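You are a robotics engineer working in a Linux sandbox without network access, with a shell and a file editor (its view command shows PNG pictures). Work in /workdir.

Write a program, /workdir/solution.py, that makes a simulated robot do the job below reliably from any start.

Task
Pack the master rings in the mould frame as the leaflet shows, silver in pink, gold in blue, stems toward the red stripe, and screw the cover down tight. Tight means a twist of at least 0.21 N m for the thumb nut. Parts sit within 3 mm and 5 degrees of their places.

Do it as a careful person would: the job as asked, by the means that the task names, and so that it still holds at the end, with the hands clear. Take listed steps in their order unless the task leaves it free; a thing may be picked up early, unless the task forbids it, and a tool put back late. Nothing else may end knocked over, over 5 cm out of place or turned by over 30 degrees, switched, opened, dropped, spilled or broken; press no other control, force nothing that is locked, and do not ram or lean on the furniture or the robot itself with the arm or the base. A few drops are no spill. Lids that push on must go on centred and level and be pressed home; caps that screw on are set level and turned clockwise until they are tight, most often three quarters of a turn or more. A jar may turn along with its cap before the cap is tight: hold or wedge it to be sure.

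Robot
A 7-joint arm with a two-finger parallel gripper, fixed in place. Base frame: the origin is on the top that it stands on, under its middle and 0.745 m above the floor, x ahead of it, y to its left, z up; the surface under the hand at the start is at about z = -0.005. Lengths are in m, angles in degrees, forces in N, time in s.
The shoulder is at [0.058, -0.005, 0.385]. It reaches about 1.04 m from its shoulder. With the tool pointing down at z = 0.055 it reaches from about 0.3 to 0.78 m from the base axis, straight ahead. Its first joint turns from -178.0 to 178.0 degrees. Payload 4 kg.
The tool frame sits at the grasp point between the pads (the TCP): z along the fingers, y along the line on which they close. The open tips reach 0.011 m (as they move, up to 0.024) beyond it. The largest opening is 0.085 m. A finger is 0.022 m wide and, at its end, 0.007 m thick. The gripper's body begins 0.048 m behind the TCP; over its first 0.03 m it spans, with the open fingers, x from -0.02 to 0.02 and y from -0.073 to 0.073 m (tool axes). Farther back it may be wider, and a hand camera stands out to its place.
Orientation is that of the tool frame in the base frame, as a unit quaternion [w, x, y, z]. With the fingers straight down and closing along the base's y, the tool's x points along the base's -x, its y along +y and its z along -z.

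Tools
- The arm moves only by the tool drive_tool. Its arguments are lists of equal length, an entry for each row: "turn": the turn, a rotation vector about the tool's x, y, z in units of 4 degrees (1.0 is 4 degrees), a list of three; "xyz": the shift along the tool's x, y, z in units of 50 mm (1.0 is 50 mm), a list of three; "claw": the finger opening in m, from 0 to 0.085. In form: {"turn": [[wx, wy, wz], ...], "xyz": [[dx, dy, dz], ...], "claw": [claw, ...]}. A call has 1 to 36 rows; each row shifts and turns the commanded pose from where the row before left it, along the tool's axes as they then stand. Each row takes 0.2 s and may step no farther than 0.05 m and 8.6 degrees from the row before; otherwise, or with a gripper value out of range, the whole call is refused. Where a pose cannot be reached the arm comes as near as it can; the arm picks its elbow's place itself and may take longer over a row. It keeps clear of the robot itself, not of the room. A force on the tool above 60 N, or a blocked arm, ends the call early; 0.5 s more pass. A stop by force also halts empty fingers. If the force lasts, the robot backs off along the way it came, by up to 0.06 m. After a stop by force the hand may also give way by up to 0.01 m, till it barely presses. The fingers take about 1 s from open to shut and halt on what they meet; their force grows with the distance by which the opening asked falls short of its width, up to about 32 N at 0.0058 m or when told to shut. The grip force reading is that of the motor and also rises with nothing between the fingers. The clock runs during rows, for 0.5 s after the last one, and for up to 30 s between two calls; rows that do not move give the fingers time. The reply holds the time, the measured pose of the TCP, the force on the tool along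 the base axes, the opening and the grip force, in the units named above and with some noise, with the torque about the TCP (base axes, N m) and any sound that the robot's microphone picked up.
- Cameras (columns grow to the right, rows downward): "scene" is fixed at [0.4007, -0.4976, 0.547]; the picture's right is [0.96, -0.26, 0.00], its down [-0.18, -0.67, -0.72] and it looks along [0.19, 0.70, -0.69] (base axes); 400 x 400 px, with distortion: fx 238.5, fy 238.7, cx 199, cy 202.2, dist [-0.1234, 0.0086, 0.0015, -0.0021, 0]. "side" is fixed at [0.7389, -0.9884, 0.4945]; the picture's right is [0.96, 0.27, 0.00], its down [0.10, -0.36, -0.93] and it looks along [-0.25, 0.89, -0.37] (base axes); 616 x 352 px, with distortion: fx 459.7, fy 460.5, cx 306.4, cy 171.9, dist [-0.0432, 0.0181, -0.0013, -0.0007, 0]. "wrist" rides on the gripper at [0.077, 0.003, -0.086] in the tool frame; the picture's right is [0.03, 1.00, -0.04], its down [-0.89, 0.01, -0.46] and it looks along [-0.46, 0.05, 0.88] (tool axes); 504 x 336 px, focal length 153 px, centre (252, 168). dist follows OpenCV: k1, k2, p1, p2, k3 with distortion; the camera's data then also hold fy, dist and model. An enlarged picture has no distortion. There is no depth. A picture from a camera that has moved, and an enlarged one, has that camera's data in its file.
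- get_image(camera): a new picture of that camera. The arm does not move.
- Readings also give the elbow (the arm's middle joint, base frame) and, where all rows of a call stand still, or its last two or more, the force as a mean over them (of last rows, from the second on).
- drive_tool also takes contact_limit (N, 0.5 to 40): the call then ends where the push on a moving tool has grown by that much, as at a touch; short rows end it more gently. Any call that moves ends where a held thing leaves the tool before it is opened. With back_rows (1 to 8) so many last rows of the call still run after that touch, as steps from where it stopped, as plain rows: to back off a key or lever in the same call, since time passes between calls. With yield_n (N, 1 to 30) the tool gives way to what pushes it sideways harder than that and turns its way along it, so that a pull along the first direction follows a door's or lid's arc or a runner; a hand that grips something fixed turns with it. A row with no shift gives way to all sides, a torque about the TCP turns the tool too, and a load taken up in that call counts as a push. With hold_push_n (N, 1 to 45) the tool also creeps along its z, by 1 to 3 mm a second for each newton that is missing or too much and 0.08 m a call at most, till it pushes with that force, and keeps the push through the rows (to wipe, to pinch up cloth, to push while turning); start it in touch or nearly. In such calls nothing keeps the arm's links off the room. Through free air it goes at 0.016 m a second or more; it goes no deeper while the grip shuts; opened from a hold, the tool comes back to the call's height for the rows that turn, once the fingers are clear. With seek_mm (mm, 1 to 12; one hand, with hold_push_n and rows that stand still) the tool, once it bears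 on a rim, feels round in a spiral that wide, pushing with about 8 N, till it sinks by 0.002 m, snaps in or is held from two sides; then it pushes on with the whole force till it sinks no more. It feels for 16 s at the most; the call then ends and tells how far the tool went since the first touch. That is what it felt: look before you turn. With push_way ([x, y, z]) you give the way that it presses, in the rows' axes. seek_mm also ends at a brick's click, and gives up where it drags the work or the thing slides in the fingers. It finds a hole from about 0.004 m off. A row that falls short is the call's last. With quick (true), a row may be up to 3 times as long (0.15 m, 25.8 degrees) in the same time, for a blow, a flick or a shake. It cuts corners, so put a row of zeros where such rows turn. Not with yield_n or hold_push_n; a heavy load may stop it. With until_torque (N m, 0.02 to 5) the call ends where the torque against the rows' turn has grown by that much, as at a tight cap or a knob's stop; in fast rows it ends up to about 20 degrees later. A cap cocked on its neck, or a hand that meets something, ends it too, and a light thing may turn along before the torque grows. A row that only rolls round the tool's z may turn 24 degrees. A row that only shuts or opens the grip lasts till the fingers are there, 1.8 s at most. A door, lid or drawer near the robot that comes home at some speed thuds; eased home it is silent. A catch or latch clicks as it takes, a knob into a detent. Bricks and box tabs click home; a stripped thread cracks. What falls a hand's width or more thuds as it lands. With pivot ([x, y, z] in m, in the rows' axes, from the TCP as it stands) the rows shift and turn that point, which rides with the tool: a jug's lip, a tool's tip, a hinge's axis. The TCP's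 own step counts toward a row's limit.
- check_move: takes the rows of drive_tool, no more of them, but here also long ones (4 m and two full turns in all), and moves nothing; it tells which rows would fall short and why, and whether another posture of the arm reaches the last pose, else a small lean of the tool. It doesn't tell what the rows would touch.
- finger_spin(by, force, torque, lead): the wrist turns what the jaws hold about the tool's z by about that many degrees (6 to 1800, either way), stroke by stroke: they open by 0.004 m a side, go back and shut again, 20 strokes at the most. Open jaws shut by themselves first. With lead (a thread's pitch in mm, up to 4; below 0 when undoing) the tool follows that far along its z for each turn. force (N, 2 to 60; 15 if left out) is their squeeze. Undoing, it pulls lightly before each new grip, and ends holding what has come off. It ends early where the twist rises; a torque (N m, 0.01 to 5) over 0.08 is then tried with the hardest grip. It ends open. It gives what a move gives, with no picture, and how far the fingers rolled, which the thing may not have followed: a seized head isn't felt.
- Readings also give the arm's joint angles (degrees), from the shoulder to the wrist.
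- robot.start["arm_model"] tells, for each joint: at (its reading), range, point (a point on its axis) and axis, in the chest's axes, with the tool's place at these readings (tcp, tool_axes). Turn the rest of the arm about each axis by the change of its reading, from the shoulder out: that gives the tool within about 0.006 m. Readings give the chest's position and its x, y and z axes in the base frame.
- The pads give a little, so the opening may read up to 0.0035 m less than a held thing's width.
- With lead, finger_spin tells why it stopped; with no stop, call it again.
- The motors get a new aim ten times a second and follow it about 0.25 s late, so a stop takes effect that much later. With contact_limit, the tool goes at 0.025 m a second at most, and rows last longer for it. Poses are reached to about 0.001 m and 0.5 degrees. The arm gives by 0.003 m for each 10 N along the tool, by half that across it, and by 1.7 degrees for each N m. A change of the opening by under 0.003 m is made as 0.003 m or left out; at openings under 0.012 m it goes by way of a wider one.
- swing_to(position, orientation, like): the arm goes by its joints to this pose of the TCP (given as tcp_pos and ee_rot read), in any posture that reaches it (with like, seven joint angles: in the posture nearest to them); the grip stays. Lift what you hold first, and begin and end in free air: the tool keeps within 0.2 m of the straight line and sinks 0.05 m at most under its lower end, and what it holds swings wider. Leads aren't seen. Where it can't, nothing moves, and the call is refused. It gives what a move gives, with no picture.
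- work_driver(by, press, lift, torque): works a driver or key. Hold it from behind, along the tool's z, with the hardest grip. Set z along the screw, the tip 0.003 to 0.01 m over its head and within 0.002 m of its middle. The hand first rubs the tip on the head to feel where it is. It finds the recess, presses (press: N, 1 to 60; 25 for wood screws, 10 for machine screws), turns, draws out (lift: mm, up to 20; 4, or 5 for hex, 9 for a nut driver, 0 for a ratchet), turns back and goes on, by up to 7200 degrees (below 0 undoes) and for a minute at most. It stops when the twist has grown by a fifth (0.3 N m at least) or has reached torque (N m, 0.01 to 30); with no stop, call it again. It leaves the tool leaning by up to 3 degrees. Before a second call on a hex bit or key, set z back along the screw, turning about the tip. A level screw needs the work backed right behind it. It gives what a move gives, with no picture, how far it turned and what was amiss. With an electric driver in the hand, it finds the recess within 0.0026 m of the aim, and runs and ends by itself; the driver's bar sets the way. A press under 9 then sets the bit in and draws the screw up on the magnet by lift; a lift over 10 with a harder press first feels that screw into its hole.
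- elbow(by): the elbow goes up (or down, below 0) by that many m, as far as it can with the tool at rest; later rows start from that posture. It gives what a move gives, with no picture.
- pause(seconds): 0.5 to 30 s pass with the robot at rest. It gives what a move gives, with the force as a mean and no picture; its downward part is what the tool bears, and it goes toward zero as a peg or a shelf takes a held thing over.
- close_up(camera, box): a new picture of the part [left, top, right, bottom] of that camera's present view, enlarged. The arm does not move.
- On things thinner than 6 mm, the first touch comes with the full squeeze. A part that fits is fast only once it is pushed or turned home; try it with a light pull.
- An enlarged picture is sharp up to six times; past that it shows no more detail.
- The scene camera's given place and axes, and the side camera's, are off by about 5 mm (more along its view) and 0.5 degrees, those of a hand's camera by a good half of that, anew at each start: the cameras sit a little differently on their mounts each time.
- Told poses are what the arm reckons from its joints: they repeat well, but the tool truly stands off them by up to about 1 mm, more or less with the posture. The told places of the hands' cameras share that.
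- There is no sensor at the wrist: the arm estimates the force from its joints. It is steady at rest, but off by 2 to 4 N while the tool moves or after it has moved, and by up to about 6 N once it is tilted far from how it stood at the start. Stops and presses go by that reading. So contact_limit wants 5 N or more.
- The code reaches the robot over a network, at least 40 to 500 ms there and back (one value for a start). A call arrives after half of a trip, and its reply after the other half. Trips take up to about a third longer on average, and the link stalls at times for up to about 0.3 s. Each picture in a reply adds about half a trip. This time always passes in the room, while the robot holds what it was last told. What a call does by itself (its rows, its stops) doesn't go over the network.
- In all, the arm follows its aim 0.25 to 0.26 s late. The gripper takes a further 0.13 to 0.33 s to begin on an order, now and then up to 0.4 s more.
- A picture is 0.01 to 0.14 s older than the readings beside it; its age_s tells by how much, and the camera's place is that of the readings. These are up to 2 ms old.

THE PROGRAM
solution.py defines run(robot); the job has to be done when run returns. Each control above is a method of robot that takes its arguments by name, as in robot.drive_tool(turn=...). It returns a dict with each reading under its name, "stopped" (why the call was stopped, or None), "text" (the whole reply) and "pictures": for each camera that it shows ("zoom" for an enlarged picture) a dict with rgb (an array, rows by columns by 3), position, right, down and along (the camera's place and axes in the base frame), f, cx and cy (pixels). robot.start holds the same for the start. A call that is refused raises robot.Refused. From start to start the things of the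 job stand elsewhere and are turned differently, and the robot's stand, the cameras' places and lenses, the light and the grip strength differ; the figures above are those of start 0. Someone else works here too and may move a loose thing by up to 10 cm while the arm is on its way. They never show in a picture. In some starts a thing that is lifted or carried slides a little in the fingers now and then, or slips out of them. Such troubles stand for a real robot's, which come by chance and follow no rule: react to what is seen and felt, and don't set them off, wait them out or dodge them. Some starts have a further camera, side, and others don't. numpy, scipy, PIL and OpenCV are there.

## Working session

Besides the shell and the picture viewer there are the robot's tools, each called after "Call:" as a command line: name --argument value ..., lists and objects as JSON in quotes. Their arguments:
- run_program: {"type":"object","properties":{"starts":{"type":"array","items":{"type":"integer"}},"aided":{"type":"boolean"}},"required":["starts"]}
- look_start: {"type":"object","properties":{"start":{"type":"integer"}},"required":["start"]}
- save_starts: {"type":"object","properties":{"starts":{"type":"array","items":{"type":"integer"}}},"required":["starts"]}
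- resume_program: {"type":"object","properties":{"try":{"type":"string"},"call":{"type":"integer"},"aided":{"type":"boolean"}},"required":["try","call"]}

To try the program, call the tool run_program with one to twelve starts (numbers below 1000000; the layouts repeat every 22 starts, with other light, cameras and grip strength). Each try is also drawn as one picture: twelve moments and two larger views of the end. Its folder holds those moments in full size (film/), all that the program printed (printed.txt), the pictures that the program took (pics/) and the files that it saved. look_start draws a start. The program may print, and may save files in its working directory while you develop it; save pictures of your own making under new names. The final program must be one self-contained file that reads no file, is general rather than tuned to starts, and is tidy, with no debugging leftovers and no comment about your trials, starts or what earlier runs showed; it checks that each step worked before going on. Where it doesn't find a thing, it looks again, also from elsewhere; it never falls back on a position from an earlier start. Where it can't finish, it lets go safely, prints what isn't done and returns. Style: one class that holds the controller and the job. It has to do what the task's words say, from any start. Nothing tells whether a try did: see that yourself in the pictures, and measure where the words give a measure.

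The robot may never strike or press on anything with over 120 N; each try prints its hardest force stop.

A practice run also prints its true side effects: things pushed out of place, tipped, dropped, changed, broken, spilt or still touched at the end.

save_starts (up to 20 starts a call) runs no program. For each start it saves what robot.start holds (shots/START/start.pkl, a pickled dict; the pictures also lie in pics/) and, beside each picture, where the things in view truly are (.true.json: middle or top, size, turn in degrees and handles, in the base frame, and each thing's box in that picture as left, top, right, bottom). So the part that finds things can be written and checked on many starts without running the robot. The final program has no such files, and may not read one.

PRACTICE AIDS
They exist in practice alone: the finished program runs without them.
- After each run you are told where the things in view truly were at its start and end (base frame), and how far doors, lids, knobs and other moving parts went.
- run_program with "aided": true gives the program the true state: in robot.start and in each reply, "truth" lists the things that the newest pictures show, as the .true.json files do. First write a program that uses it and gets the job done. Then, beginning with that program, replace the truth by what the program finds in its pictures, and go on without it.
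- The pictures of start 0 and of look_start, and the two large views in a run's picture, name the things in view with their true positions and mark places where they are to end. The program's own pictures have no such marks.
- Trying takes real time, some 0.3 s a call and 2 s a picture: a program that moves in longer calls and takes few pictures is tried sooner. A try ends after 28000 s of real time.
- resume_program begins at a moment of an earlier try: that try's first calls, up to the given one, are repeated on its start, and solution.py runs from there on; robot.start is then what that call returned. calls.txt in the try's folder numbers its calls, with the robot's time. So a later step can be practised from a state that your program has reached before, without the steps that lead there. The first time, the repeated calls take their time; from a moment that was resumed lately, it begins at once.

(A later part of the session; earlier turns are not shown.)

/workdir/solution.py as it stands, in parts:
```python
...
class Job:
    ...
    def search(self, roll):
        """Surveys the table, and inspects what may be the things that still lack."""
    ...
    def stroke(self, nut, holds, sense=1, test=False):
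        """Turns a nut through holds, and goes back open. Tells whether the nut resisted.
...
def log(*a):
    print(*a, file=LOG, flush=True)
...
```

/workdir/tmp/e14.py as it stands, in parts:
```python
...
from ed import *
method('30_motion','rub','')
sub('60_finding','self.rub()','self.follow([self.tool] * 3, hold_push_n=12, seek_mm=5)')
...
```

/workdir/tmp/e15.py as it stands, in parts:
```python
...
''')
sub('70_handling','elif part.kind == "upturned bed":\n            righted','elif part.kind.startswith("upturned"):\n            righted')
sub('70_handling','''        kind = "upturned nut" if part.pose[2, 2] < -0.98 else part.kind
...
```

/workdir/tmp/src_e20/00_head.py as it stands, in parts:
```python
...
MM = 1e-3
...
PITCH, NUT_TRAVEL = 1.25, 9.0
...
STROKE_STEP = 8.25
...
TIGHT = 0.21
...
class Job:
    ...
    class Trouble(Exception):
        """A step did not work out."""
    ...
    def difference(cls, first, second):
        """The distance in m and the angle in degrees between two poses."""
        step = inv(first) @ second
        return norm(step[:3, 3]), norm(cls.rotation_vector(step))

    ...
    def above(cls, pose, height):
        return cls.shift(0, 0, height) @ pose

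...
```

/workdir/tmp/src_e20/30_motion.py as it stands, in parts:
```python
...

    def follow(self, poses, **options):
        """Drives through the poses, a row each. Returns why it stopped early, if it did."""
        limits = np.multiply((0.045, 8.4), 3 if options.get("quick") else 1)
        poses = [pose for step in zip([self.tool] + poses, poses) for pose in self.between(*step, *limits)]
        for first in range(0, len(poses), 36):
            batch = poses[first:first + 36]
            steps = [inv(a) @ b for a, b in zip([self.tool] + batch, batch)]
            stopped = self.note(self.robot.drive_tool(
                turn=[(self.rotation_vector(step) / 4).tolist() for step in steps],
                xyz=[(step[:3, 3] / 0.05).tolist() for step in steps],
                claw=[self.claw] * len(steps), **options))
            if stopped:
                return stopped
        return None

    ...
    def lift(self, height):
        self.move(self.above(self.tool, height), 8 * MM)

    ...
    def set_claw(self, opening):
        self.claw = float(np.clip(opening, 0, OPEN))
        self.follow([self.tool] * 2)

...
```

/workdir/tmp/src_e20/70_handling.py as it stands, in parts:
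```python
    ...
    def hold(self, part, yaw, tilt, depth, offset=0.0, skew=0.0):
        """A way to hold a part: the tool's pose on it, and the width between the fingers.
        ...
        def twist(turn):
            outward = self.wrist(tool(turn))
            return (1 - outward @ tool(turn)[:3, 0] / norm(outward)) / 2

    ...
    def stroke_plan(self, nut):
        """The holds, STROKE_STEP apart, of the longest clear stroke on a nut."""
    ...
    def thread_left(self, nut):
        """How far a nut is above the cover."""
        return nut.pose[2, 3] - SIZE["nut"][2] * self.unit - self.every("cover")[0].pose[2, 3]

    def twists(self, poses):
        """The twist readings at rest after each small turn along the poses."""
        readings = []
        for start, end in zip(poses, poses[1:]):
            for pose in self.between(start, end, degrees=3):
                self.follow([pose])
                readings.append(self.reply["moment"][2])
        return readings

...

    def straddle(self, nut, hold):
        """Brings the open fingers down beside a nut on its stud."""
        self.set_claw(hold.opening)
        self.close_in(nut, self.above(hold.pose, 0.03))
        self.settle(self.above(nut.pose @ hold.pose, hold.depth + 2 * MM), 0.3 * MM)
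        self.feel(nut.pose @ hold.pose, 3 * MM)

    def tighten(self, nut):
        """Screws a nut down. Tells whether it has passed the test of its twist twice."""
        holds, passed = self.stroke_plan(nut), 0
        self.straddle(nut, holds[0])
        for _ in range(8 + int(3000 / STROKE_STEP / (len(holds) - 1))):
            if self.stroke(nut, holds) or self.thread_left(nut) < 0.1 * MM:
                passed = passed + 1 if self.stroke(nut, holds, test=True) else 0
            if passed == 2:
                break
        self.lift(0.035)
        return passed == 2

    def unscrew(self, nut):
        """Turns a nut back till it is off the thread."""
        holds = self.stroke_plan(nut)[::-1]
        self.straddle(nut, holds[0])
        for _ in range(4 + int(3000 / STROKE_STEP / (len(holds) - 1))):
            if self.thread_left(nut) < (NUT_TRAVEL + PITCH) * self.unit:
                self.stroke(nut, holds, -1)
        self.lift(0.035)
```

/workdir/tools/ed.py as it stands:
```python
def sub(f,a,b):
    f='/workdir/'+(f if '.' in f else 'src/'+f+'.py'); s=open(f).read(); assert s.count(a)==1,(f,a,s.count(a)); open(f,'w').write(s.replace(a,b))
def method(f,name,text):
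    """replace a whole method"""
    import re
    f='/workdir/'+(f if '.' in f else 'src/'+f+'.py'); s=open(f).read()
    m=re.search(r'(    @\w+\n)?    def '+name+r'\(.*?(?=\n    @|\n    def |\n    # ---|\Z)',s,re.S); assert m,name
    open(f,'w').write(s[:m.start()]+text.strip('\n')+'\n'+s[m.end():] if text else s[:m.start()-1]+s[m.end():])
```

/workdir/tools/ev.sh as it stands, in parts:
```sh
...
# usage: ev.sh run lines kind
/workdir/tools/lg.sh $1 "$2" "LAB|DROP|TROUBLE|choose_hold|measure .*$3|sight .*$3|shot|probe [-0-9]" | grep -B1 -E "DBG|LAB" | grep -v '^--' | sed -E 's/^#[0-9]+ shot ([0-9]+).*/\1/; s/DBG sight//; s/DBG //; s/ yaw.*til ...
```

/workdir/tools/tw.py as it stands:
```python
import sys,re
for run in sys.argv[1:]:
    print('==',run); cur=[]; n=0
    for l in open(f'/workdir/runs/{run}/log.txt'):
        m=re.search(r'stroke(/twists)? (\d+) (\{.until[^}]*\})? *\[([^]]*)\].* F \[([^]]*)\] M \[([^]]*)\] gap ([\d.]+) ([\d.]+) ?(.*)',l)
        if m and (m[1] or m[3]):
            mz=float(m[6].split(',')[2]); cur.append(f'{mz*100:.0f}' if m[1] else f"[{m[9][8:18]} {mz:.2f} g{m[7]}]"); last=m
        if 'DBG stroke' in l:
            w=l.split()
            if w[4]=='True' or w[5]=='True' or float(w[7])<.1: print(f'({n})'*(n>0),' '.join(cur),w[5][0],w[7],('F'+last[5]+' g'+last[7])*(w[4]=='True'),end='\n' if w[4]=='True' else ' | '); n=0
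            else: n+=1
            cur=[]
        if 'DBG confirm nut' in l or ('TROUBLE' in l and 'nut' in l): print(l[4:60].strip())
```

```bash
cd /workdir; cat runs/066_start93/printed.txt
```

```text
The mould is packed, and both nuts are tight.
real 2969 cpu 234 MB 519
```

```bash
cd /workdir && grep -E "^#(115[0-9]|116[0-9]|120[3-9]|121[0-9]|122[0-9]|123[0-5]) " runs/066_start93/log.txt | sed -e 's/assemble\/install\/tighten\///' | sed -E 's/ F \[.*//' | cut -c1-150; sed -n 1204,1204p runs/066_start93/calls.txt | cut -c1-300
```

```text
#1150 t1828.7 assemble/install/place/settle 4  [ 269.9 -169.    82.2] q [ -29   40    6  138    6    5 -128]
#1151 t1830.1 assemble/install/place/settle 4  [ 268.7 -168.6   81.7] q [ -30   41    6  138    6    4 -128]
#1152 t1832.2 assemble/install/place/feel 8 {'contact_limit': 7} [ 268.4 -168.9   71.6] q [ -30   43    6  138    6    2 -128]
#1153 t1833.6 assemble/install/place/release/set_claw 2  [ 269.2 -168.6   71.8] q [ -30   43    6  138    6    2 -128]
#1154 t1835.5 assemble/install/place/release/lift 5  [ 269.5 -168.9  107.2] q [ -30   36    6  138    5   10 -127]
#1155 t1836.8 straddle/set_claw 2  [ 269.4 -168.9  107. ] q [ -30   36    6  138    5   10 -127]
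#1156 t1838.0 straddle/close_in/face/try_travel 2  [ 269.4 -168.9  107. ] q [ -30   36    6  138    5   10 -127]
#1157 t1845.3 straddle/close_in/face/try_travel/swing 0  [ 300.8 -196.2  102.4] q [-35  37   2 131   4  13   1]
#1158 t1852.5 straddle/close_in/face/try_travel/swing 0  [ 329.6 -226.2   99.6] q [-41  39  -1 125   3  16 130]
#1159 t1853.7 straddle/close_in/face/try_travel/swing/rest 0 {'seconds': 0.5} [ 329.6 -226.3   99.7] q [-41  39  -1 125   3  16 130]
#1160 t1854.8 straddle/close_in/face/try_travel 2  [ 330.1 -227.3   98.5] q [-41  39  -1 125   3  16 130]
#1161 shot 236 straddle/close_in/sight/look
#1162 t1856.3 straddle/close_in/try_travel 3  [ 267.1 -168.   102.7] q [-40  36  -1 140   5   4 128]
#1163 shot 237 straddle/close_in/sight/look
#1164 t1858.0 straddle/settle 4  [ 268.2 -169.9   82.2] q [-40  40   0 140   5  -1 127]
#1165 t1859.5 straddle/settle 4  [ 267.5 -168.8   81.5] q [-39  40   0 140   5  -1 127]
#1166 t1861.0 straddle/feel 4 {'contact_limit': 7} [ 267.6 -168.6   71.1] q [-39  43   0 140   5  -3 127]
#1167 t1862.8 stroke/set_claw 2  [ 267.4 -168.6   71.3] q [-39  42   0 140   5  -3 127]
#1168 t1869.9 stroke 32 {'until_torque': 0.42} [ 266.6 -169.5   70.5] q [-64  49 -34 140 -82 -25 -50]
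#1169 t1871.4 stroke/set_claw 2  [ 267.4 -169.    71.5] q [-64  49 -34 140 -82 -25 -50]
#1203 t2001.6 stroke/set_claw 2  [ 267.2 -168.    63.8] q [-32  44  10 141  59  -8  73]
#1204 t2010.3 stroke 32 {'until_torque': 0.42} [ 265.9 -169.4   62.9] q [-52  46 -17 140 -68 -14 -64]
#1205 t2012.2 stroke/set_claw 2  [ 265.8 -169.3   62.9] q [-52  46 -17 140 -68 -14 -64]
#1206 t2016.4 stroke 18 {'quick': True} [ 271.6 -167.2   61.8] q [-31  45  12 141  59 -10  74]
#1207 t2017.9 stroke/set_claw 2  [ 267.3 -167.5   62.3] q [-32  45  11 141  60  -9  73]
#1208 t2028.8 stroke 33 {'until_torque': 0.42} [ 267.9 -169.6   61.6] q [-52  47 -18 140 -67 -14 -64]
#1209 t2030.7 stroke/set_claw 2  [ 267.9 -169.6   61.5] q [-52  47 -18 140 -67 -14 -64]
#1210 t2035.2 stroke 18 {'quick': True} [ 273.8 -168.9   62.5] q [-31  45  11 140  59 -10  73]
#1211 t2036.1 stroke/twists 1  [ 269.4 -168.6   62.4] q [-31  45  12 141  57 -10  72]
#1212 t2037.1 stroke/twists 1  [ 267.5 -168.9   61.6] q [-32  45  10 140  57  -8  70]
#1213 t2038.0 stroke/twists 1  [ 267.4 -168.5   61.4] q [-31  45  11 141  55  -9  68]
#1214 t2038.9 stroke/twists 1  [ 266.7 -169.2   62. ] q [-32  45  11 141  54 -10  68]
#1215 t2039.9 stroke/twists 1  [ 268.3 -169.1   62.1] q [-33  44   8 140  54  -7  65]
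#1216 t2040.7 stroke/twists 1  [ 266.8 -168.4   62.1] q [-33  45   8 141  52  -7  64]
#1217 t2042.4 stroke/set_claw 2  [ 269.7 -169.1   62.6] q [-33  44   8 140  52  -8  64]
#1218 t2043.3 stroke/twists 1  [ 269.7 -169.1   62.6] q [-33  44   8 140  51  -8  62]
#1219 t2044.1 stroke/twists 1  [ 269.7 -169.    62.5] q [-33  44   9 141  49  -8  61]
#1220 t2045.0 stroke/twists 1  [ 269.7 -169.    62.5] q [-33  44   8 141  48  -8  59]
#1221 t2045.8 stroke/twists 1  [ 269.6 -169.1   62.5] q [-34  44   7 141  47  -8  58]
#1222 t2046.7 stroke/twists 1  [ 269.6 -169.1   62.5] q [-34  44   7 141  46  -8  56]
#1223 t2047.6 stroke/twists 1  [ 269.4 -169.1   62.5] q [-34  44   7 141  44  -7  55]
#1224 t2048.4 stroke/twists 1  [ 260.8 -167.4   62.2] q [-34  45   7 141  43  -7  53]
#1225 t2049.3 stroke/twists 1  [ 260.8 -167.6   62.1] q [-35  45   6 141  42  -6  52]
#1226 t2050.2 stroke/twists 1  [ 260.9 -167.7   61.9] q [-36  45   5 141  41  -5  51]
#1227 t2051.0 stroke/twists 1  [ 260.8 -167.6   61.8] q [-35  45   6 141  39  -7  49]
#1228 t2051.9 stroke/twists 1  [ 261.1 -167.6   61.5] q [-36  45   5 140  38  -5  47]
#1229 t2052.8 stroke/twists 1  [ 274.8 -172.6   60.5] q [-35  45   6 140  37  -7  46]
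#1230 t2054.6 stroke/set_claw 2  [ 274.7 -172.5   60.5] q [-35  45   6 140  36  -7  46]
#1231 t2056.3 stroke 5 {'quick': True} [ 275.9 -169.5   59.4] q [-29  46  14 141  59 -13  74]
#1232 t2057.9 stroke/set_claw 2  [ 273.9 -169.2   59.2] q [-29  46  14 141  59 -12  73]
#1233 t2065.8 stroke 32 {'until_torque': 0.42} [ 266.3 -169.2   58.5] q [-51  47 -16 140 -64 -13 -68]
#1234 t2068.1 stroke/set_claw 2  [ 266.3 -169.2   58.5] q [-51  47 -16 140 -64 -13 -68]
#1235 t2072.4 stroke 18 {'quick': True} [ 270.7 -169.4   65.3] q [-32  44  11 141  63 -10  70]
1204 2010.3 s drive_tool
```

```bash
cd /workdir && grep -l finger_spin runs/*/calls.txt | head; for f in $(grep -l finger_spin runs/*/calls.txt | head -5); do d=$(dirname $f); echo == $d; grep -i -B1 -A6 "rolled\|spin" $d/printed.txt | cut -c1-300 | head -30; done; cat tools/tw2.py
```

```text
runs/020_start22/calls.txt
== runs/020_start22
import sys,re,glob,numpy as np
for d in sorted(sum((glob.glob(f'/workdir/runs/{r}_start*') for r in sys.argv[1:]),[])):
    out=[]; cur=[]; rel=None; grip=None; end=None
    for l in open(d+'/log.txt'):
        m=re.search(r'stroke(/twists|/set_claw)? (\d+) (\{.until[^}]*\})? *\[([^]]*)\].* F \[([^]]*)\] M \[([^]]*)\] gap ([\d.]+) ([\d.]+) ?(.*)',l)
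        if m:
            mz=float(m[6].split(',')[2])*100
            if m[1]=='/twists': cur.append(mz)
            elif m[1]: 
                if float(m[8])>5: grip=mz
                else: rel=mz
            elif m[3]: end=mz
        if 'DBG stroke' in l:
            if cur: out.append(f"{np.mean(cur[8:])-np.mean(cur[:6]):.0f}/{cur[-1]-rel:.0f}"+'*'*(l.split()[5]=='True'))
            cur=[]
        if 'DBG confirm nut' in l or ('TROUBLE' in l and 'nut does not sit' in l): out.append('|')
    if out: print(d.split('/')[-1].replace('_start',':'),*out[:16])
```

```bash
cd /workdir && cat runs/020_start22/printed.txt | cut -c1-400 | head -40; grep -n -B12 -A8 finger_spin runs/020_start22/solution.py | cut -c1-170 | head -60; cat > tools/wob.py <<'E'
import sys,re,glob,numpy as np
for d in sorted(sum((glob.glob(f'/workdir/runs/{r}_start*') for r in sys.argv[1:]),[])):
    P=[];F=[];Q=[];out=[];n=0;tr=''
    for l in open(d+'/log.txt'):
        m=re.search(r'stroke(/twists|/set_claw)? (\d+) (\{[^}]*\})? *\[([^]]*)\] q \[([^]]*)\] F \[([^]]*)\] M \[([^]]*)\] gap ([\d.]+) ([\d.]+) ?(.*)',l)
        if m and float(m[9])>5:
            P.append([float(x) for x in m[4].split()][:2]); F.append(np.hypot(*eval(m[6])[:2])); Q.append([int(x) for x in m[5].split()])
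            if m[3]:
                r=re.search(r'row (\d+)',m[10]); tr+=(' '+r[1]) if r else '.'
        if 'DBG stroke' in l: n=l.split()[2]
        if P and ('DBG confirm nut' in l or ('TROUBLE' in l and 'nut does not sit' in l)):
            P=np.array(P);Q=np.array(Q)
            print(d.split('/')[-1].replace('_start',':'),f"r{np.hypot(P[0,0]-58,P[0,1]):.0f} n{n} q6 {Q[:,5].min()}..{Q[:,5].max()} wob {np.linalg.norm(P-P[0],axis=1).max():.1f} F {max(F):.0f}",tr)
            P=[];F=[];Q=[];tr=''
E
python tools/wob.py 060 063 066
```

```text
real 266 cpu 2
1561-    j.set_claw(0.04)
1562-    go(np.array([0.2937, -0.1906]), 0.059)
1563-    for stroke in range(2):
1564-        j.set_claw(0)
1565-        for i in range(17):
1566-            roll(15)
1567-            if abs(j.reply['moment'][2]) > 0.55: break
1568-        j.rest(); j.set_claw(0.036)
1569-        if i < 16: break
1570-        roll(-15, 17)
1571-    log('TRUTH', [t for t in j.robot.get_image(camera='wrist')['truth'] if 'nut' in t['name'] or 'base' in t['name']])
1572-    go(np.array([0.3723, -0.068]), 0.0615)
1573:    j.note(j.robot.finger_spin(by=1800, torque=0.3, lead=1.2)); log(j.reply['text'].splitlines()[-3:])
1574-    j.set_claw(0)
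1575-    for i in range(8): roll(3)
1576-    j.rest(); j.set_claw(0.036)
1577-    log('TRUTH', [t for t in j.robot.get_image(camera='wrist')['truth'] if 'nut' in t['name'] or 'base' in t['name']])
1578-    j.move(j.above(j.tool, 0.06))
1579-
1580-BLOB = 'eJztnQl4E9Xeh9lRxB0V96qIKMhlE1DUKaAG2UTc+BSEtA2k2I02lUVF1Mt2jSASvIpeUcEFF8SV5QKpK6jgRRa5XEVBQREEURQXVL7JclL4l9NJ2qSTtu/7PPC2k8ksZ6b55Zw5c2ZMnWn3HV4jyB2+Zt66B
1581-def run(robot):
060:100 r373 n33 q6 12..42 wob 0.9 F 8 ........ 17 3
060:100 r485 n33 q6 29..55 wob 1.2 F 5 ........ 18 3
060:101 r431 n33 q6 23..50 wob 1.1 F 6 ......... 4 4
060:101 r480 n33 q6 30..56 wob 1.9 F 4 ......... 4 3
060:89 r269 n33 q6 -26..-5 wob 1.3 F 6 .........
060:89 r344 n33 q6 9..36 wob 2.7 F 6 .........
060:90 r413 n33 q6 19..48 wob 1.3 F 5 ........ 20.
060:90 r505 n33 q6 32..57 wob 1.3 F 5 ........ 16 26
060:98 r541 n33 q6 37..65 wob 2.5 F 10 ........ 25 3
060:98 r415 n33 q6 18..48 wob 11.4 F 18 . 7....... 19.... 22
060:98 r416 n33 q6 18..47 wob 5.0 F 12 . 2
063:102 r419 n33 q6 21..49 wob 1.0 F 5 ......... 3 3
063:102 r420 n33 q6 20..42 wob 1.3 F 7  28.
063:102 r440 n33 q6 24..52 wob 1.6 F 8 ........ 25 4
063:91 r247 n21 q6 -11..6 wob 8.9 F 20 .............. 15 2
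063:91 r361 n33 q6 12..40 wob 2.8 F 7 ...... 31 4
063:92 r564 n33 q6 42..67 wob 1.7 F 5 ......... 16 10
063:92 r447 n33 q6 24..53 wob 1.4 F 5 ......... 15 2
063:96 r519 n33 q6 34..62 wob 1.7 F 4 ........ 18.
063:96 r407 n33 q6 18..40 wob 1.5 F 9  26........
063:97 r326 n33 q6 6..31 wob 1.1 F 7 ........ 22.
063:97 r224 n13 q6 -4..3 wob 4.6 F 6 ....................... 3.
066:106 r414 n33 q6 19..49 wob 1.6 F 6 ......... 3
066:106 r277 n33 q6 -24..-3 wob 4.0 F 10 ......... 31 11
066:93 r269 n33 q6 -25..-3 wob 8.4 F 23 ............ 19......
066:93 r253 n33 q6 -13..-8 wob 1.5 F 7  14 7
066:93 r263 n33 q6 -27..-4 wob 2.2 F 6 .......... 33 2
```

```bash
cd /workdir && tail -22 runs/020_start22/log.txt | cut -c1-420; python tools/tw.py 060_start89 063_start96 063_start97 | cut -c1-220
```

```text
#1166 t1846.4 swing/rest 0 {'seconds': 0.5} [371.9 -68.2 111.7] q [-12  36   1 131  -3  14 133] F [-0.4, -0.7, 0.8] M [0.03, -0.09, 0.1] gap 36.0 0.0 
#1167 t1847.3  2  [372.8 -67.5  76.2] q [-11  42   1 131  -3   7 132] F [-0.2, 0.3, 0.3] M [-0.05, -0.02, 0.06] gap 36.0 0.1 
#1168 t1848.7 settle 4  [372.2 -69.3  73.9] q [-13  42   0 131  -2   7 133] F [-0.3, 1.1, -0.7] M [-0.21, 0.01, 0.07] gap 36.0 0.1 
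#1169 t1850.1 settle 4  [372.9 -67.7  73.4] q [-12  42   0 131  -2   6 132] F [-1.2, 1.4, -1.5] M [-0.13, -0.13, 0.03] gap 36.0 0.1 
#1170 t1851.5 settle 4  [372.1 -68.   73.3] q [-12  42   0 131  -2   6 132] F [0.6, -0.6, 0.0] M [0.11, 0.11, 0.1] gap 36.0 0.1 
#1171 t1852.2  1  [372.1 -67.9  61. ] q [-12  45   0 131  -1   4 132] F [0.4, 0.2, 0.6] M [0.03, 0.09, 0.07] gap 36.0 0.0 
#1172 t1914.2  0 {'by': 1800, 'torque': 0.3, 'lead': 1.2} [372.5 -67.6  59. ] q [  2  46  20 131 -70  15 -17] F [0.0, -0.8, -0.2] M [0.12, 0.07, 0.05] gap 42.5 0.1 the twist at the wrist rose to the torque asked for
['fingers rolled: 811.0', 'strokes: 6', 'stopped: the twist at the wrist rose to the torque asked for']
#1173 t1915.8 set_claw 2  [372.5 -67.6  59. ] q [  2  46  20 131 -71  15 -17] F [-0.2, -0.8, 1.4] M [0.15, 0.23, -0.04] gap 27.2 36.3 
#1174 t1916.5  1  [372.6 -67.4  59. ] q [  2  46  20 131 -71  15 -19] F [-0.5, -0.8, -0.9] M [0.09, -0.03, 0.35] gap 27.2 37.1 
#1175 t1917.3  1  [372.6 -67.4  59. ] q [  2  46  20 131 -72  16 -21] F [-0.7, -1.3, -0.4] M [0.19, 0.16, 0.43] gap 27.5 36.6 
#1176 t1918.1  1  [372.6 -67.5  59. ] q [  3  46  21 131 -73  16 -23] F [-0.3, -0.4, -0.3] M [-0.03, 0.04, 0.56] gap 27.5 37.2 
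#1177 t1918.9  1  [372.7 -67.3  59. ] q [  3  47  22 131 -74  16 -26] F [-0.4, 0.1, -0.3] M [-0.05, -0.07, 0.38] gap 28.1 36.9 
#1178 t1919.7  1  [372.8 -67.1  59. ] q [  4  47  23 131 -74  17 -29] F [-1.1, 0.3, -1.9] M [-0.03, -0.04, 0.41] gap 28.1 36.9 
#1179 t1920.5  1  [372.7 -67.4  59. ] q [  4  47  23 131 -74  17 -31] F [-1.1, 0.7, -1.6] M [0.0, -0.09, 0.36] gap 28.1 36.9 
#1180 t1921.3  1  [372.8 -67.4  59. ] q [  5  47  24 131 -74  18 -34] F [-0.8, -1.0, -2.3] M [0.17, -0.16, 0.26] gap 28.1 37.1 
#1181 t1922.0  1  [373.  -67.2  59. ] q [  5  47  25 131 -75  19 -37] F [-0.5, 0.2, -2.2] M [0.08, -0.14, 0.19] gap 28.1 37.0 
#1182 t1923.1 rest 0 {'seconds': 0.5} [373.  -67.2  59. ] q [  5  47  24 131 -75  19 -37] F [-0.1, 0.3, -2.2] M [0.03, -0.18, 0.15] gap 28.1 35.9 
#1183 t1924.5 set_claw 2  [373.  -67.2  59. ] q [  5  47  24 131 -75  19 -37] F [-0.1, -0.1, -2.2] M [0.07, -0.02, 0.09] gap 36.0 0.1 
#1184 shot 1 
TRUTH [{'name': 'mould clamp base', 'centre': [0.332, -0.129, 0.021], 'size': [0.177, 0.116, 0.052], 'yaw': 57.0, 'tilt': 0, 'foot_top_z': [-0.005, 0.047]}, {'name': 'thumb nut', 'centre': [0.372, -0.068, 0.037], 'size': [0.027, 0.027, 0.014], 'yaw': 76.0, 'tilt': 0, 'foot_top_z': [0.03, 0.044]}, {'name': 'thumb nut', 'centre': [0.293, -0.191, 0.037], 'size': [0.027, 0.027, 0.014], 'yaw': 63.0, 'tilt': 0, 'foot_top_z
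#1185 t1925.8  3  [372.5 -67.9 119.7] q [ 15  39  39 131 -56  29 -54] F [0.0, -0.7, -2.2] M [0.19, -0.01, -0.06] gap 36.0 0.1 
== 060_start89
(7) [ -0.09 g29.5] F -0.00  |  -5 -5 -5 -7 -9 -4 3 11 6 11 10 23 30 25 25 23 15 8 T -0.00 F-4.4, -0.8, 0.6 g30.0
 [ 0.13 g30.0] F -0.00  |  -6 -10 -7 -5 -7 0 4 8 -2 -3 -6 11 15 26 26 32 28 27 T -0.00 F-3.8, -0.8, 1.0 g30.0
confirm nut [0. 0. 0.] TRUE [ 1.9 -3.1  0.1] yaw 0.0 til
(7) [ -0.09 g29.5] F -0.00  |  -1 -3 1 2 4 -1 2 -3 -3 -3 6 17 17 17 21 29 21 21 T -0.00 F-3.2, -3.4, 2.7 g29.5
 [ 0.09 g30.0] F -0.00  |  -4 4 9 3 -2 4 31 30 22 21 3 1 -12 -15 1 19 8 20 T -0.00 F-4.8, -3.1, 1.3 g29.5
confirm nut [0. 0. 0.] TRUE [-0.2 -0.7  0.1] yaw 0.0 til
== 063_start96
(8) [in row 18: 0.13 g28.0] T 0.12  |  19 28 37 22 28 26 56 56 45 39 32 30 26 31 60 57 57 54 T -0.00 F2.8, 3.3, -1.5 g28.0
 [ 0.41 g28.3] F -0.00  |  11 13 20 21 24 34 57 55 47 55 59 50 35 35 53 44 56 47 T -0.00 F-3.3, -1.4, 1.2 g28.0
confirm nut [0. 0. 0.] TRUE [ 0.1 -0.  -0.1] yaw 0.0 til
 [in row 26: 0.40 g28.3] T 6.79  |  8 16 20 29 14 20 25 32 31 41 15 28 32 45 23 30 31 19 T 6.62 F3.1, -1.8, -7.6 g27.3
(7) [ 0.30 g27.3] F -0.00  |  47 27 20 18 34 31 27 28 32 36 35 26 32 36 27 50 38 40 T -0.00 F-5.6, -1.5, -5.9 g28.3
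confirm nut [0. 0. 0.] TRUE [-0.8 -0.3  0.9] yaw 0.0 til
== 063_start97
(8) [in row 22: -0.15 g28.0] T 0.17  |  2 -13 2 3 8 -6 32 44 37 20 32 20 18 4 4 -1 4 39 T 0.00 F-4.0, -2.4, -0.2 g27.6
 [ 0.37 g28.0] F 0.00  |  -3 -3 6 4 0 4 23 35 31 35 29 34 18 23 12 -6 5 27 T 0.00 F-5.5, -2.9, -0.7 g27.6
confirm nut [0. 0. 0.] TRUE [0.2 0.6 0.2] yaw 0.0 tilt 0
(23) [in row 3:  -0.11 g27.6] T 0.24  |  -5 -13 10 3 8 6 32 8 16 26 26 15 0 -5 33 43 47 38 T 0.07 F-1.6, -2.2, 2.4 g28.4
 [ 0.00 g28.0] F 0.00  |  4 3 5 15 12 0 38 37 38 27 18 15 12 12 17 35 42 45 T 0.00 F-2.2, -1.5, -0.8 g28.0
confirm nut [0. 0. 0.] TRUE [ 0.1 -0.3  0.2] yaw 0.0 til
```

```bash
cd /workdir && cat tools/ed.py tools/ev.sh tools/lg.sh tools/tr.sh; cat > tmp/e.py <<'E'
import sys; sys.path.insert(0,'/workdir/tools')
from ed import *
sub('30_motion','''    def follow(self, poses, **options):
        """Drives through the poses, a row each. Returns why it stopped early, if it did."""
        limits = np.multiply((0.045, 8.4), 3 if options.get("quick") else 1)
''','''    def follow(self, poses, **options):
        """Drives through the poses, a row each. Returns why it stopped early, if it did."""
        limits = np.multiply((0.045, 8.4), 3 if options.get("quick") else 1)
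''')
s=open('/workdir/src/70_handling.py').read()
a=s.index('    def twists(self'); b=s.index('    def straddle(self')
s=s[:a]+'''    def stroke(self, nut, holds, first=0, sense=1):
        """Takes a nut by the first hold, turns it through the rest, and lets go.

        Returns whether it resisted, and its twist. Since the reading drifts while the arm
        moves, the twist is how far it falls on letting go.
        """
        def nearest():
            return np.argmin([self.difference(self.tool, nut.pose @ hold.pose)[1] for hold in holds])

        lead = sense * PITCH * self.unit * STROKE_STEP / 360
        sinks = np.minimum(lead * (np.arange(len(holds)) - first), max(0, self.thread_left(nut)))
        poses = [self.above(nut.pose, -sink) @ hold.pose for sink, hold in zip(sinks, holds)][first:]
        self.follow([nut.pose @ hold.pose for hold in holds[nearest():first:-2]] + poses[:1] * 2, quick=True)
        self.set_claw(0)
        resisted = self.follow([self.tool @ inv(poses[0]) @ pose for pose in poses[1:]],
                               until_torque=1.7 * TIGHT if sense > 0 and len(poses) > 2 else 1.0)
        if abs(self.gap - holds[0].width) > 4 * MM:
            raise self.Trouble("the fingers have come off the nut")
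        loaded = self.reply["moment"][2]
        self.set_claw(holds[0].width + 8 * MM)
        nut.pose = self.above(nut.pose, -sinks[nearest()])
        return bool(resisted), loaded - self.reply["moment"][2]

'''+s[b:]
open('/workdir/src/70_handling.py','w').write(s)
method('70_handling','tighten','''    def tighten(self, nut):
        """Screws a nut down. Tells whether it has twice held more than the twist that is asked."""
        holds, passed, spare = self.stroke_plan(nut), 0, 8
        self.straddle(nut, holds[0])
        while passed < 2 and spare:
            resisted, _ = self.stroke(nut, holds)
            down = self.thread_left(nut) < 0.1 * MM
            if resisted or down:
                twists = [self.stroke(nut, holds[:first + 2], first)[1] for first in range(6)]
                passed, spare = np.sum(np.greater(twists, 1.15 * TIGHT)), spare - down
        self.lift(0.035)
        return passed >= 2
''')
sub('70_handling','self.stroke(nut, holds, -1)','self.stroke(nut, holds, sense=-1)')
E
python tmp/e.py; sed -i 's/^wrapper(.stroke.,.*/wrapper("stroke", lambda j, r, nut, holds, first=0, sense=1: f"{len(holds)-first} {r[0]} twist {r[1]:.2f} left {j.thread_left(nut)*1e3:.2f}")/' dev/dbg.py; ./build.sh; tail -45 src/70_handling.py | head -5
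```

```text
def sub(f,a,b):
    f='/workdir/'+(f if '.' in f else 'src/'+f+'.py'); s=open(f).read(); assert s.count(a)==1,(f,a,s.count(a)); open(f,'w').write(s.replace(a,b))
def method(f,name,text):
    """replace a whole method"""
    import re
    f='/workdir/'+(f if '.' in f else 'src/'+f+'.py'); s=open(f).read()
    m=re.search(r'(    @\w+\n)?    def '+name+r'\(.*?(?=\n    @|\n    def |\n    # ---|\Z)',s,re.S); assert m,name
    open(f,'w').write(s[:m.start()]+text.strip('\n')+'\n'+s[m.end():] if text else s[:m.start()-1]+s[m.end():])
#!/bin/bash
# usage: ev.sh run lines kind
/workdir/tools/lg.sh $1 "$2" "LAB|DROP|TROUBLE|choose_hold|measure .*$3|sight .*$3|shot|probe [-0-9]" | grep -B1 -E "DBG|LAB" | grep -v '^--' | sed -E 's/^#[0-9]+ shot ([0-9]+).*/\1/; s/DBG sight//; s/DBG //; s/ yaw.*tilt/ tilt/' | awk '/^[0-9]+$/{printf "%s",$0; next}{print}' | awk '/NONE/{n=n" "$1; next}{if(n)print "   none:"n; n=""; print}END{if(n)print "   none:"n}'
#!/bin/bash
# usage: lg.sh run lines regex
sed -n "$2p" /workdir/runs/$1/log.txt | grep -E "${3:-.}" | sed 's#assemble/install/##; s#run/run/##; s#fetch/##; s/ M \[[^]]*\]//; s/ q \[[^]]*\]//; s/ t[0-9.]* / /; s/  */ /g; s/ cpu.*//; s/{.contact_limit.: [0-9]*}//; s/stopped in row/row/; s/: the force on the tool ch.*/ touch/; s/; the commanded.*//' | cut -c1-150
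#!/bin/bash
for d in /workdir/runs/$1_start*; do echo == $(basename $d); grep -nE "TROUBLE|DROP" $d/log.txt | sed -E 's#run/run/assemble/install/##; s/DBG (TROUBLE the |TROUBLE |)//; s/ out of the fingers//; s/ turn \[.*//; s#/(move/)?follow/note##; s#/note##; s#fetch/##' | cut -c1-110 | awk -F: '{k=$0; sub(/^[0-9]+:/,"",k); if(k==p){printf " +%s",$1}else{printf "\n%s",$0}; p=k}END{print ""}'; done
        def nearest():
            return np.argmin([self.difference(self.tool, nut.pose @ hold.pose)[1] for hold in holds])

        lead = sense * PITCH * self.unit * STROKE_STEP / 360
        sinks = np.minimum(lead * (np.arange(len(holds)) - first), max(0, self.thread_left(nut)))
```

```bash
cd /workdir && grep -n "DBG\|DROP" runs/066_start106/log.txt | awk -F: '$1>1690 && $1<2060' | cut -c1-190 | sed -e 's/ cpu.*//' -e 's/DBG //' | grep -v "stroke\|sight base\|measure base" | head -70
```

```text
1698:sight nut None r0.010 [ 409.4 -220.4   46.5] -59.9 [0.9 1. ]
1701:sight nut None r0.020 [ 408.5 -219.7   47.1] -59.9 [0.9 1. ]
1702:measure nut [ 409.2 -220.    44.8] -59.9 True TRUE [1.2 0.2 0.3] yaw 0.0 tilt 0/0
1703:confirm nut [0. 0. 0.] TRUE [ 1.8 -0.6  0.9] yaw 0.0 tilt 0/0
1704:choose_hold nut yaw -15 tilt 15 direct True side (165, 0)
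1712:sight nut None r0.015 [ 680.9 -476.3   11.3] 0.0 [0.92 1.  ]
1715:sight nut None r0.015 [ 681.5 -476.8   10.4] 0.0 [0.94 1.  ]
1716:measure nut [ 681.1 -476.6    9.2] 0.0 True TRUE [-0.1 -1.4 -0.1] yaw 0.0 tilt 0/0
1717:close_in nut [ 681.1 -476.8    9.2] 0.0 TRUE [-0.1 -1.2 -0.1] yaw 0.0 tilt 0/0
1726:check_grip nut d [ 0.3 -0.1  0.1] [ 0.  -0.4  0. ] TRUE [-0.4  1.   0.4] yaw 0.0 tilt 0/0
1734:DROP nut height 129 turn [ 18.54 -12.83   0.  ]
1738:TROUBLE the nut slipped out of the fingers run/run/assemble/install/place/close_in/try_travel/move/follow/note
1754:find_again base True [ 338.  -200.4    7.8] -15.0
1760:sight tumbled nut None r0.050 NONE TRUE [ -8.3 -11.7  35.8] yaw 0.0 tilt 0/0
1763:sight tumbled nut None r0.050 NONE TRUE [ -8.3 -11.7  35.8] yaw 0.0 tilt 0/0
1766:sight upturned nut None r0.050 NONE TRUE [ -8.3 -11.7  38.2] yaw 0.0 tilt 0/0
1772:sight upturned nut None r0.050 NONE TRUE [ -8.3 -11.7  38.2] yaw 0.0 tilt 0/0
1775:sight tumbled nut None r0.050 NONE TRUE [ -8.3 -11.7  22.2] yaw 0.0 tilt 0/0
1781:sight tumbled nut None r0.050 NONE TRUE [ -8.3 -11.7  22.2] yaw 0.0 tilt 0/0
1784:sight upturned nut None r0.050 NONE TRUE [ -8.3 -11.7  24.6] yaw 0.0 tilt 0/0
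1787:sight upturned nut None r0.050 NONE TRUE [ -8.3 -11.7  24.6] yaw 0.0 tilt 0/0
1790:sight tumbled nut None r0.050 NONE TRUE [ -8.3 -11.7   6.7] yaw 0.0 tilt 0/0
1796:sight tumbled nut None r0.050 NONE TRUE [ -8.3 -11.7   6.7] yaw 0.0 tilt 0/0
1799:sight upturned nut None r0.050 NONE TRUE [ -8.3 -11.7   9. ] yaw 0.0 tilt 0/0
1802:sight upturned nut None r0.050 NONE TRUE [ -8.3 -11.7   9. ] yaw 0.0 tilt 0/0
1805:sight nut None r0.050 NONE TRUE [ -8.2 -11.8 -62.3] yaw 0.0 tilt 0/0
1812:sight nut None r0.050 NONE TRUE [ -8.2 -11.8 -62.3] yaw 0.0 tilt 0/0
1815:sight tumbled nut None r0.140 [ 532.8 -238.5   12.9] -107.6 [0.94]
1818:sight tumbled nut None r0.020 [ 534.7 -236.8   -2.4] 158.5 [0.78]
1819:measure tumbled nut [ 534.7 -236.9   -2.7] 158.5 True TRUE [ 0.1 -1.4  2.4] yaw 0.0 tilt 180/177
1822:sight nut None r0.020 [ 533.7 -237.2    7. ] 0.0 [0.94 0.54]
1825:sight nut None r0.020 NONE TRUE [ 0.3 -0.8  2.1] yaw 0.0 tilt 180/0
1832:sight nut None r0.020 [ 534.3 -232.4    0.9] -0.8 [0.79 0.79]
1833:measure nut [ 533.6 -236.9    8.2] 0.2 True TRUE [0.3 0.5 0.8] yaw 0.0 tilt 180/15
1834:find_again nut True [ 533.6 -236.9    8.2] 0.2
1835:choose_hold nut yaw 90 tilt 5 direct True side (90, 0)
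1843:sight nut None r0.015 [ 534.2 -237.5    5.7] 0.0 [0.85 1.  ]
1849:sight nut None r0.015 [ 534.1 -237.     5.3] 0.0 [0.94 0.62]
1850:measure nut [ 534.2 -237.5    4.3] 0.0 True TRUE [-0.2 -0.5  4.7] yaw 0.0 tilt 180/0
1851:TROUBLE the nut has moved run/run/assemble/install/fetch/pick/close_in
1868:find_again base True [ 338.4 -200.5    7.8] -14.9
1874:sight tumbled nut None r0.050 NONE TRUE [-0.1 -0.5 -0.2] yaw 0.0 tilt 180/0
1877:sight tumbled nut None r0.050 [ 533.9 -237.9   -4.4] 45.0 [0.94]
1883:sight tumbled nut None r0.020 [ 534.8 -237.5   -3.9] 45.0 [0.9]
1884:measure tumbled nut [ 534.  -237.    -5.7] 45.0 True TRUE [-0.6  0.5 -0.7] yaw 0.0 tilt 180/179
1890:sight nut None r0.020 [ 533.9 -236.8    7. ] 0.0 [0.98 0.62]
1893:sight nut None r0.020 [ 530.7 -237.2   13.8] 0.0 [0.65 0.96]
1894:measure nut [ 533.6 -236.8    7.5] -0.1 True TRUE [-0.5 -1.2  1.6] yaw 0.0 tilt 180/9
1895:find_again nut True [ 533.6 -236.8    7.5] -0.1
1896:choose_hold nut yaw 0 tilt 0 direct True side (0, 0)
1903:sight nut None r0.015 [ 533.  -237.3    7.2] -0.1 [0.65 0.75]
1906:sight nut None r0.015 [ 533.8 -237.5    5. ] -0.1 [0.79 0.75]
1907:measure nut [ 533.6 -237.4    4.8] -0.1 True TRUE [ 0.1 -0.6  4.2] yaw 0.0 tilt 180/6
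1908:close_in nut [ 533.7 -237.4    4.8] -0.1 TRUE [ 0.  -0.6  4.2] yaw 0.0 tilt 180/6
1919:check_grip nut d [-0.3 -0.2 -0. ] [0.1 3.1 0. ] TRUE [ 0.3  0.9 -3.2] yaw 0.0 tilt 180/10
1930:close_in base [ 338.  -200.8    7.8] -15.0 TRUE [ 1.3 -0.9 -0.3] yaw -0.0 tilt 0/0
1932:check_grip nut d [-0.1  0.2  0. ] [ 0.1  0.5 -0. ] TRUE [ 0.6  0.3 -3.7] yaw 0.0 tilt 171/1
1940:check_grip nut d [ 0.2 -0.2 -0. ] [ 0.  -1.9 -0. ] TRUE [ 1.   0.9 -3.6] yaw 0.0 tilt 171/2
1954:check_grip nut d [0.6 0.2 0.3] [ 0.  -4.7 -0. ] TRUE [ 0.4  0.8 -3.8] yaw 0.0 tilt 175/5
1967:check_grip nut d [0. 0. 0.] [ 0. -0.  0.] TRUE [ 1.1  0.2 -3.4] yaw 0.0 tilt 180/0
1973:check_grip nut d [-1.  -0.2  1. ] [ 0.  10.8  0. ] TRUE [ 1.5  0.2 -3.5] yaw 0.0 tilt 179/11
1982:place nut done
1989:sight nut None r0.015 NONE TRUE [ 0.1 -0.2 -0.9] yaw 0.0 tilt 180/0
1995:sight nut None r0.015 [ 266.6 -182.2   52.1] -45.0 [0.96 0.58]
1998:sight nut None r0.020 NONE TRUE [ 0.1  0.4 -0. ] yaw 0.0 tilt 180/0
2004:sight nut None r0.020 NONE TRUE [ 0.1  0.4 -0. ] yaw 0.0 tilt 180/0
2005:TROUBLE the nut is not where it was run/run/assemble/install/tighten/straddle/close_in
2028:find_again base True [ 338.3 -200.8    7.8] -14.9
2031:sight nut None r0.020 [ 267.9 -181.8   51.4] -45.0 [0.98 0.58]
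2037:sight nut None r0.020 [ 266.6 -181.6   48.9] -45.0 [0.94 0.71]
```

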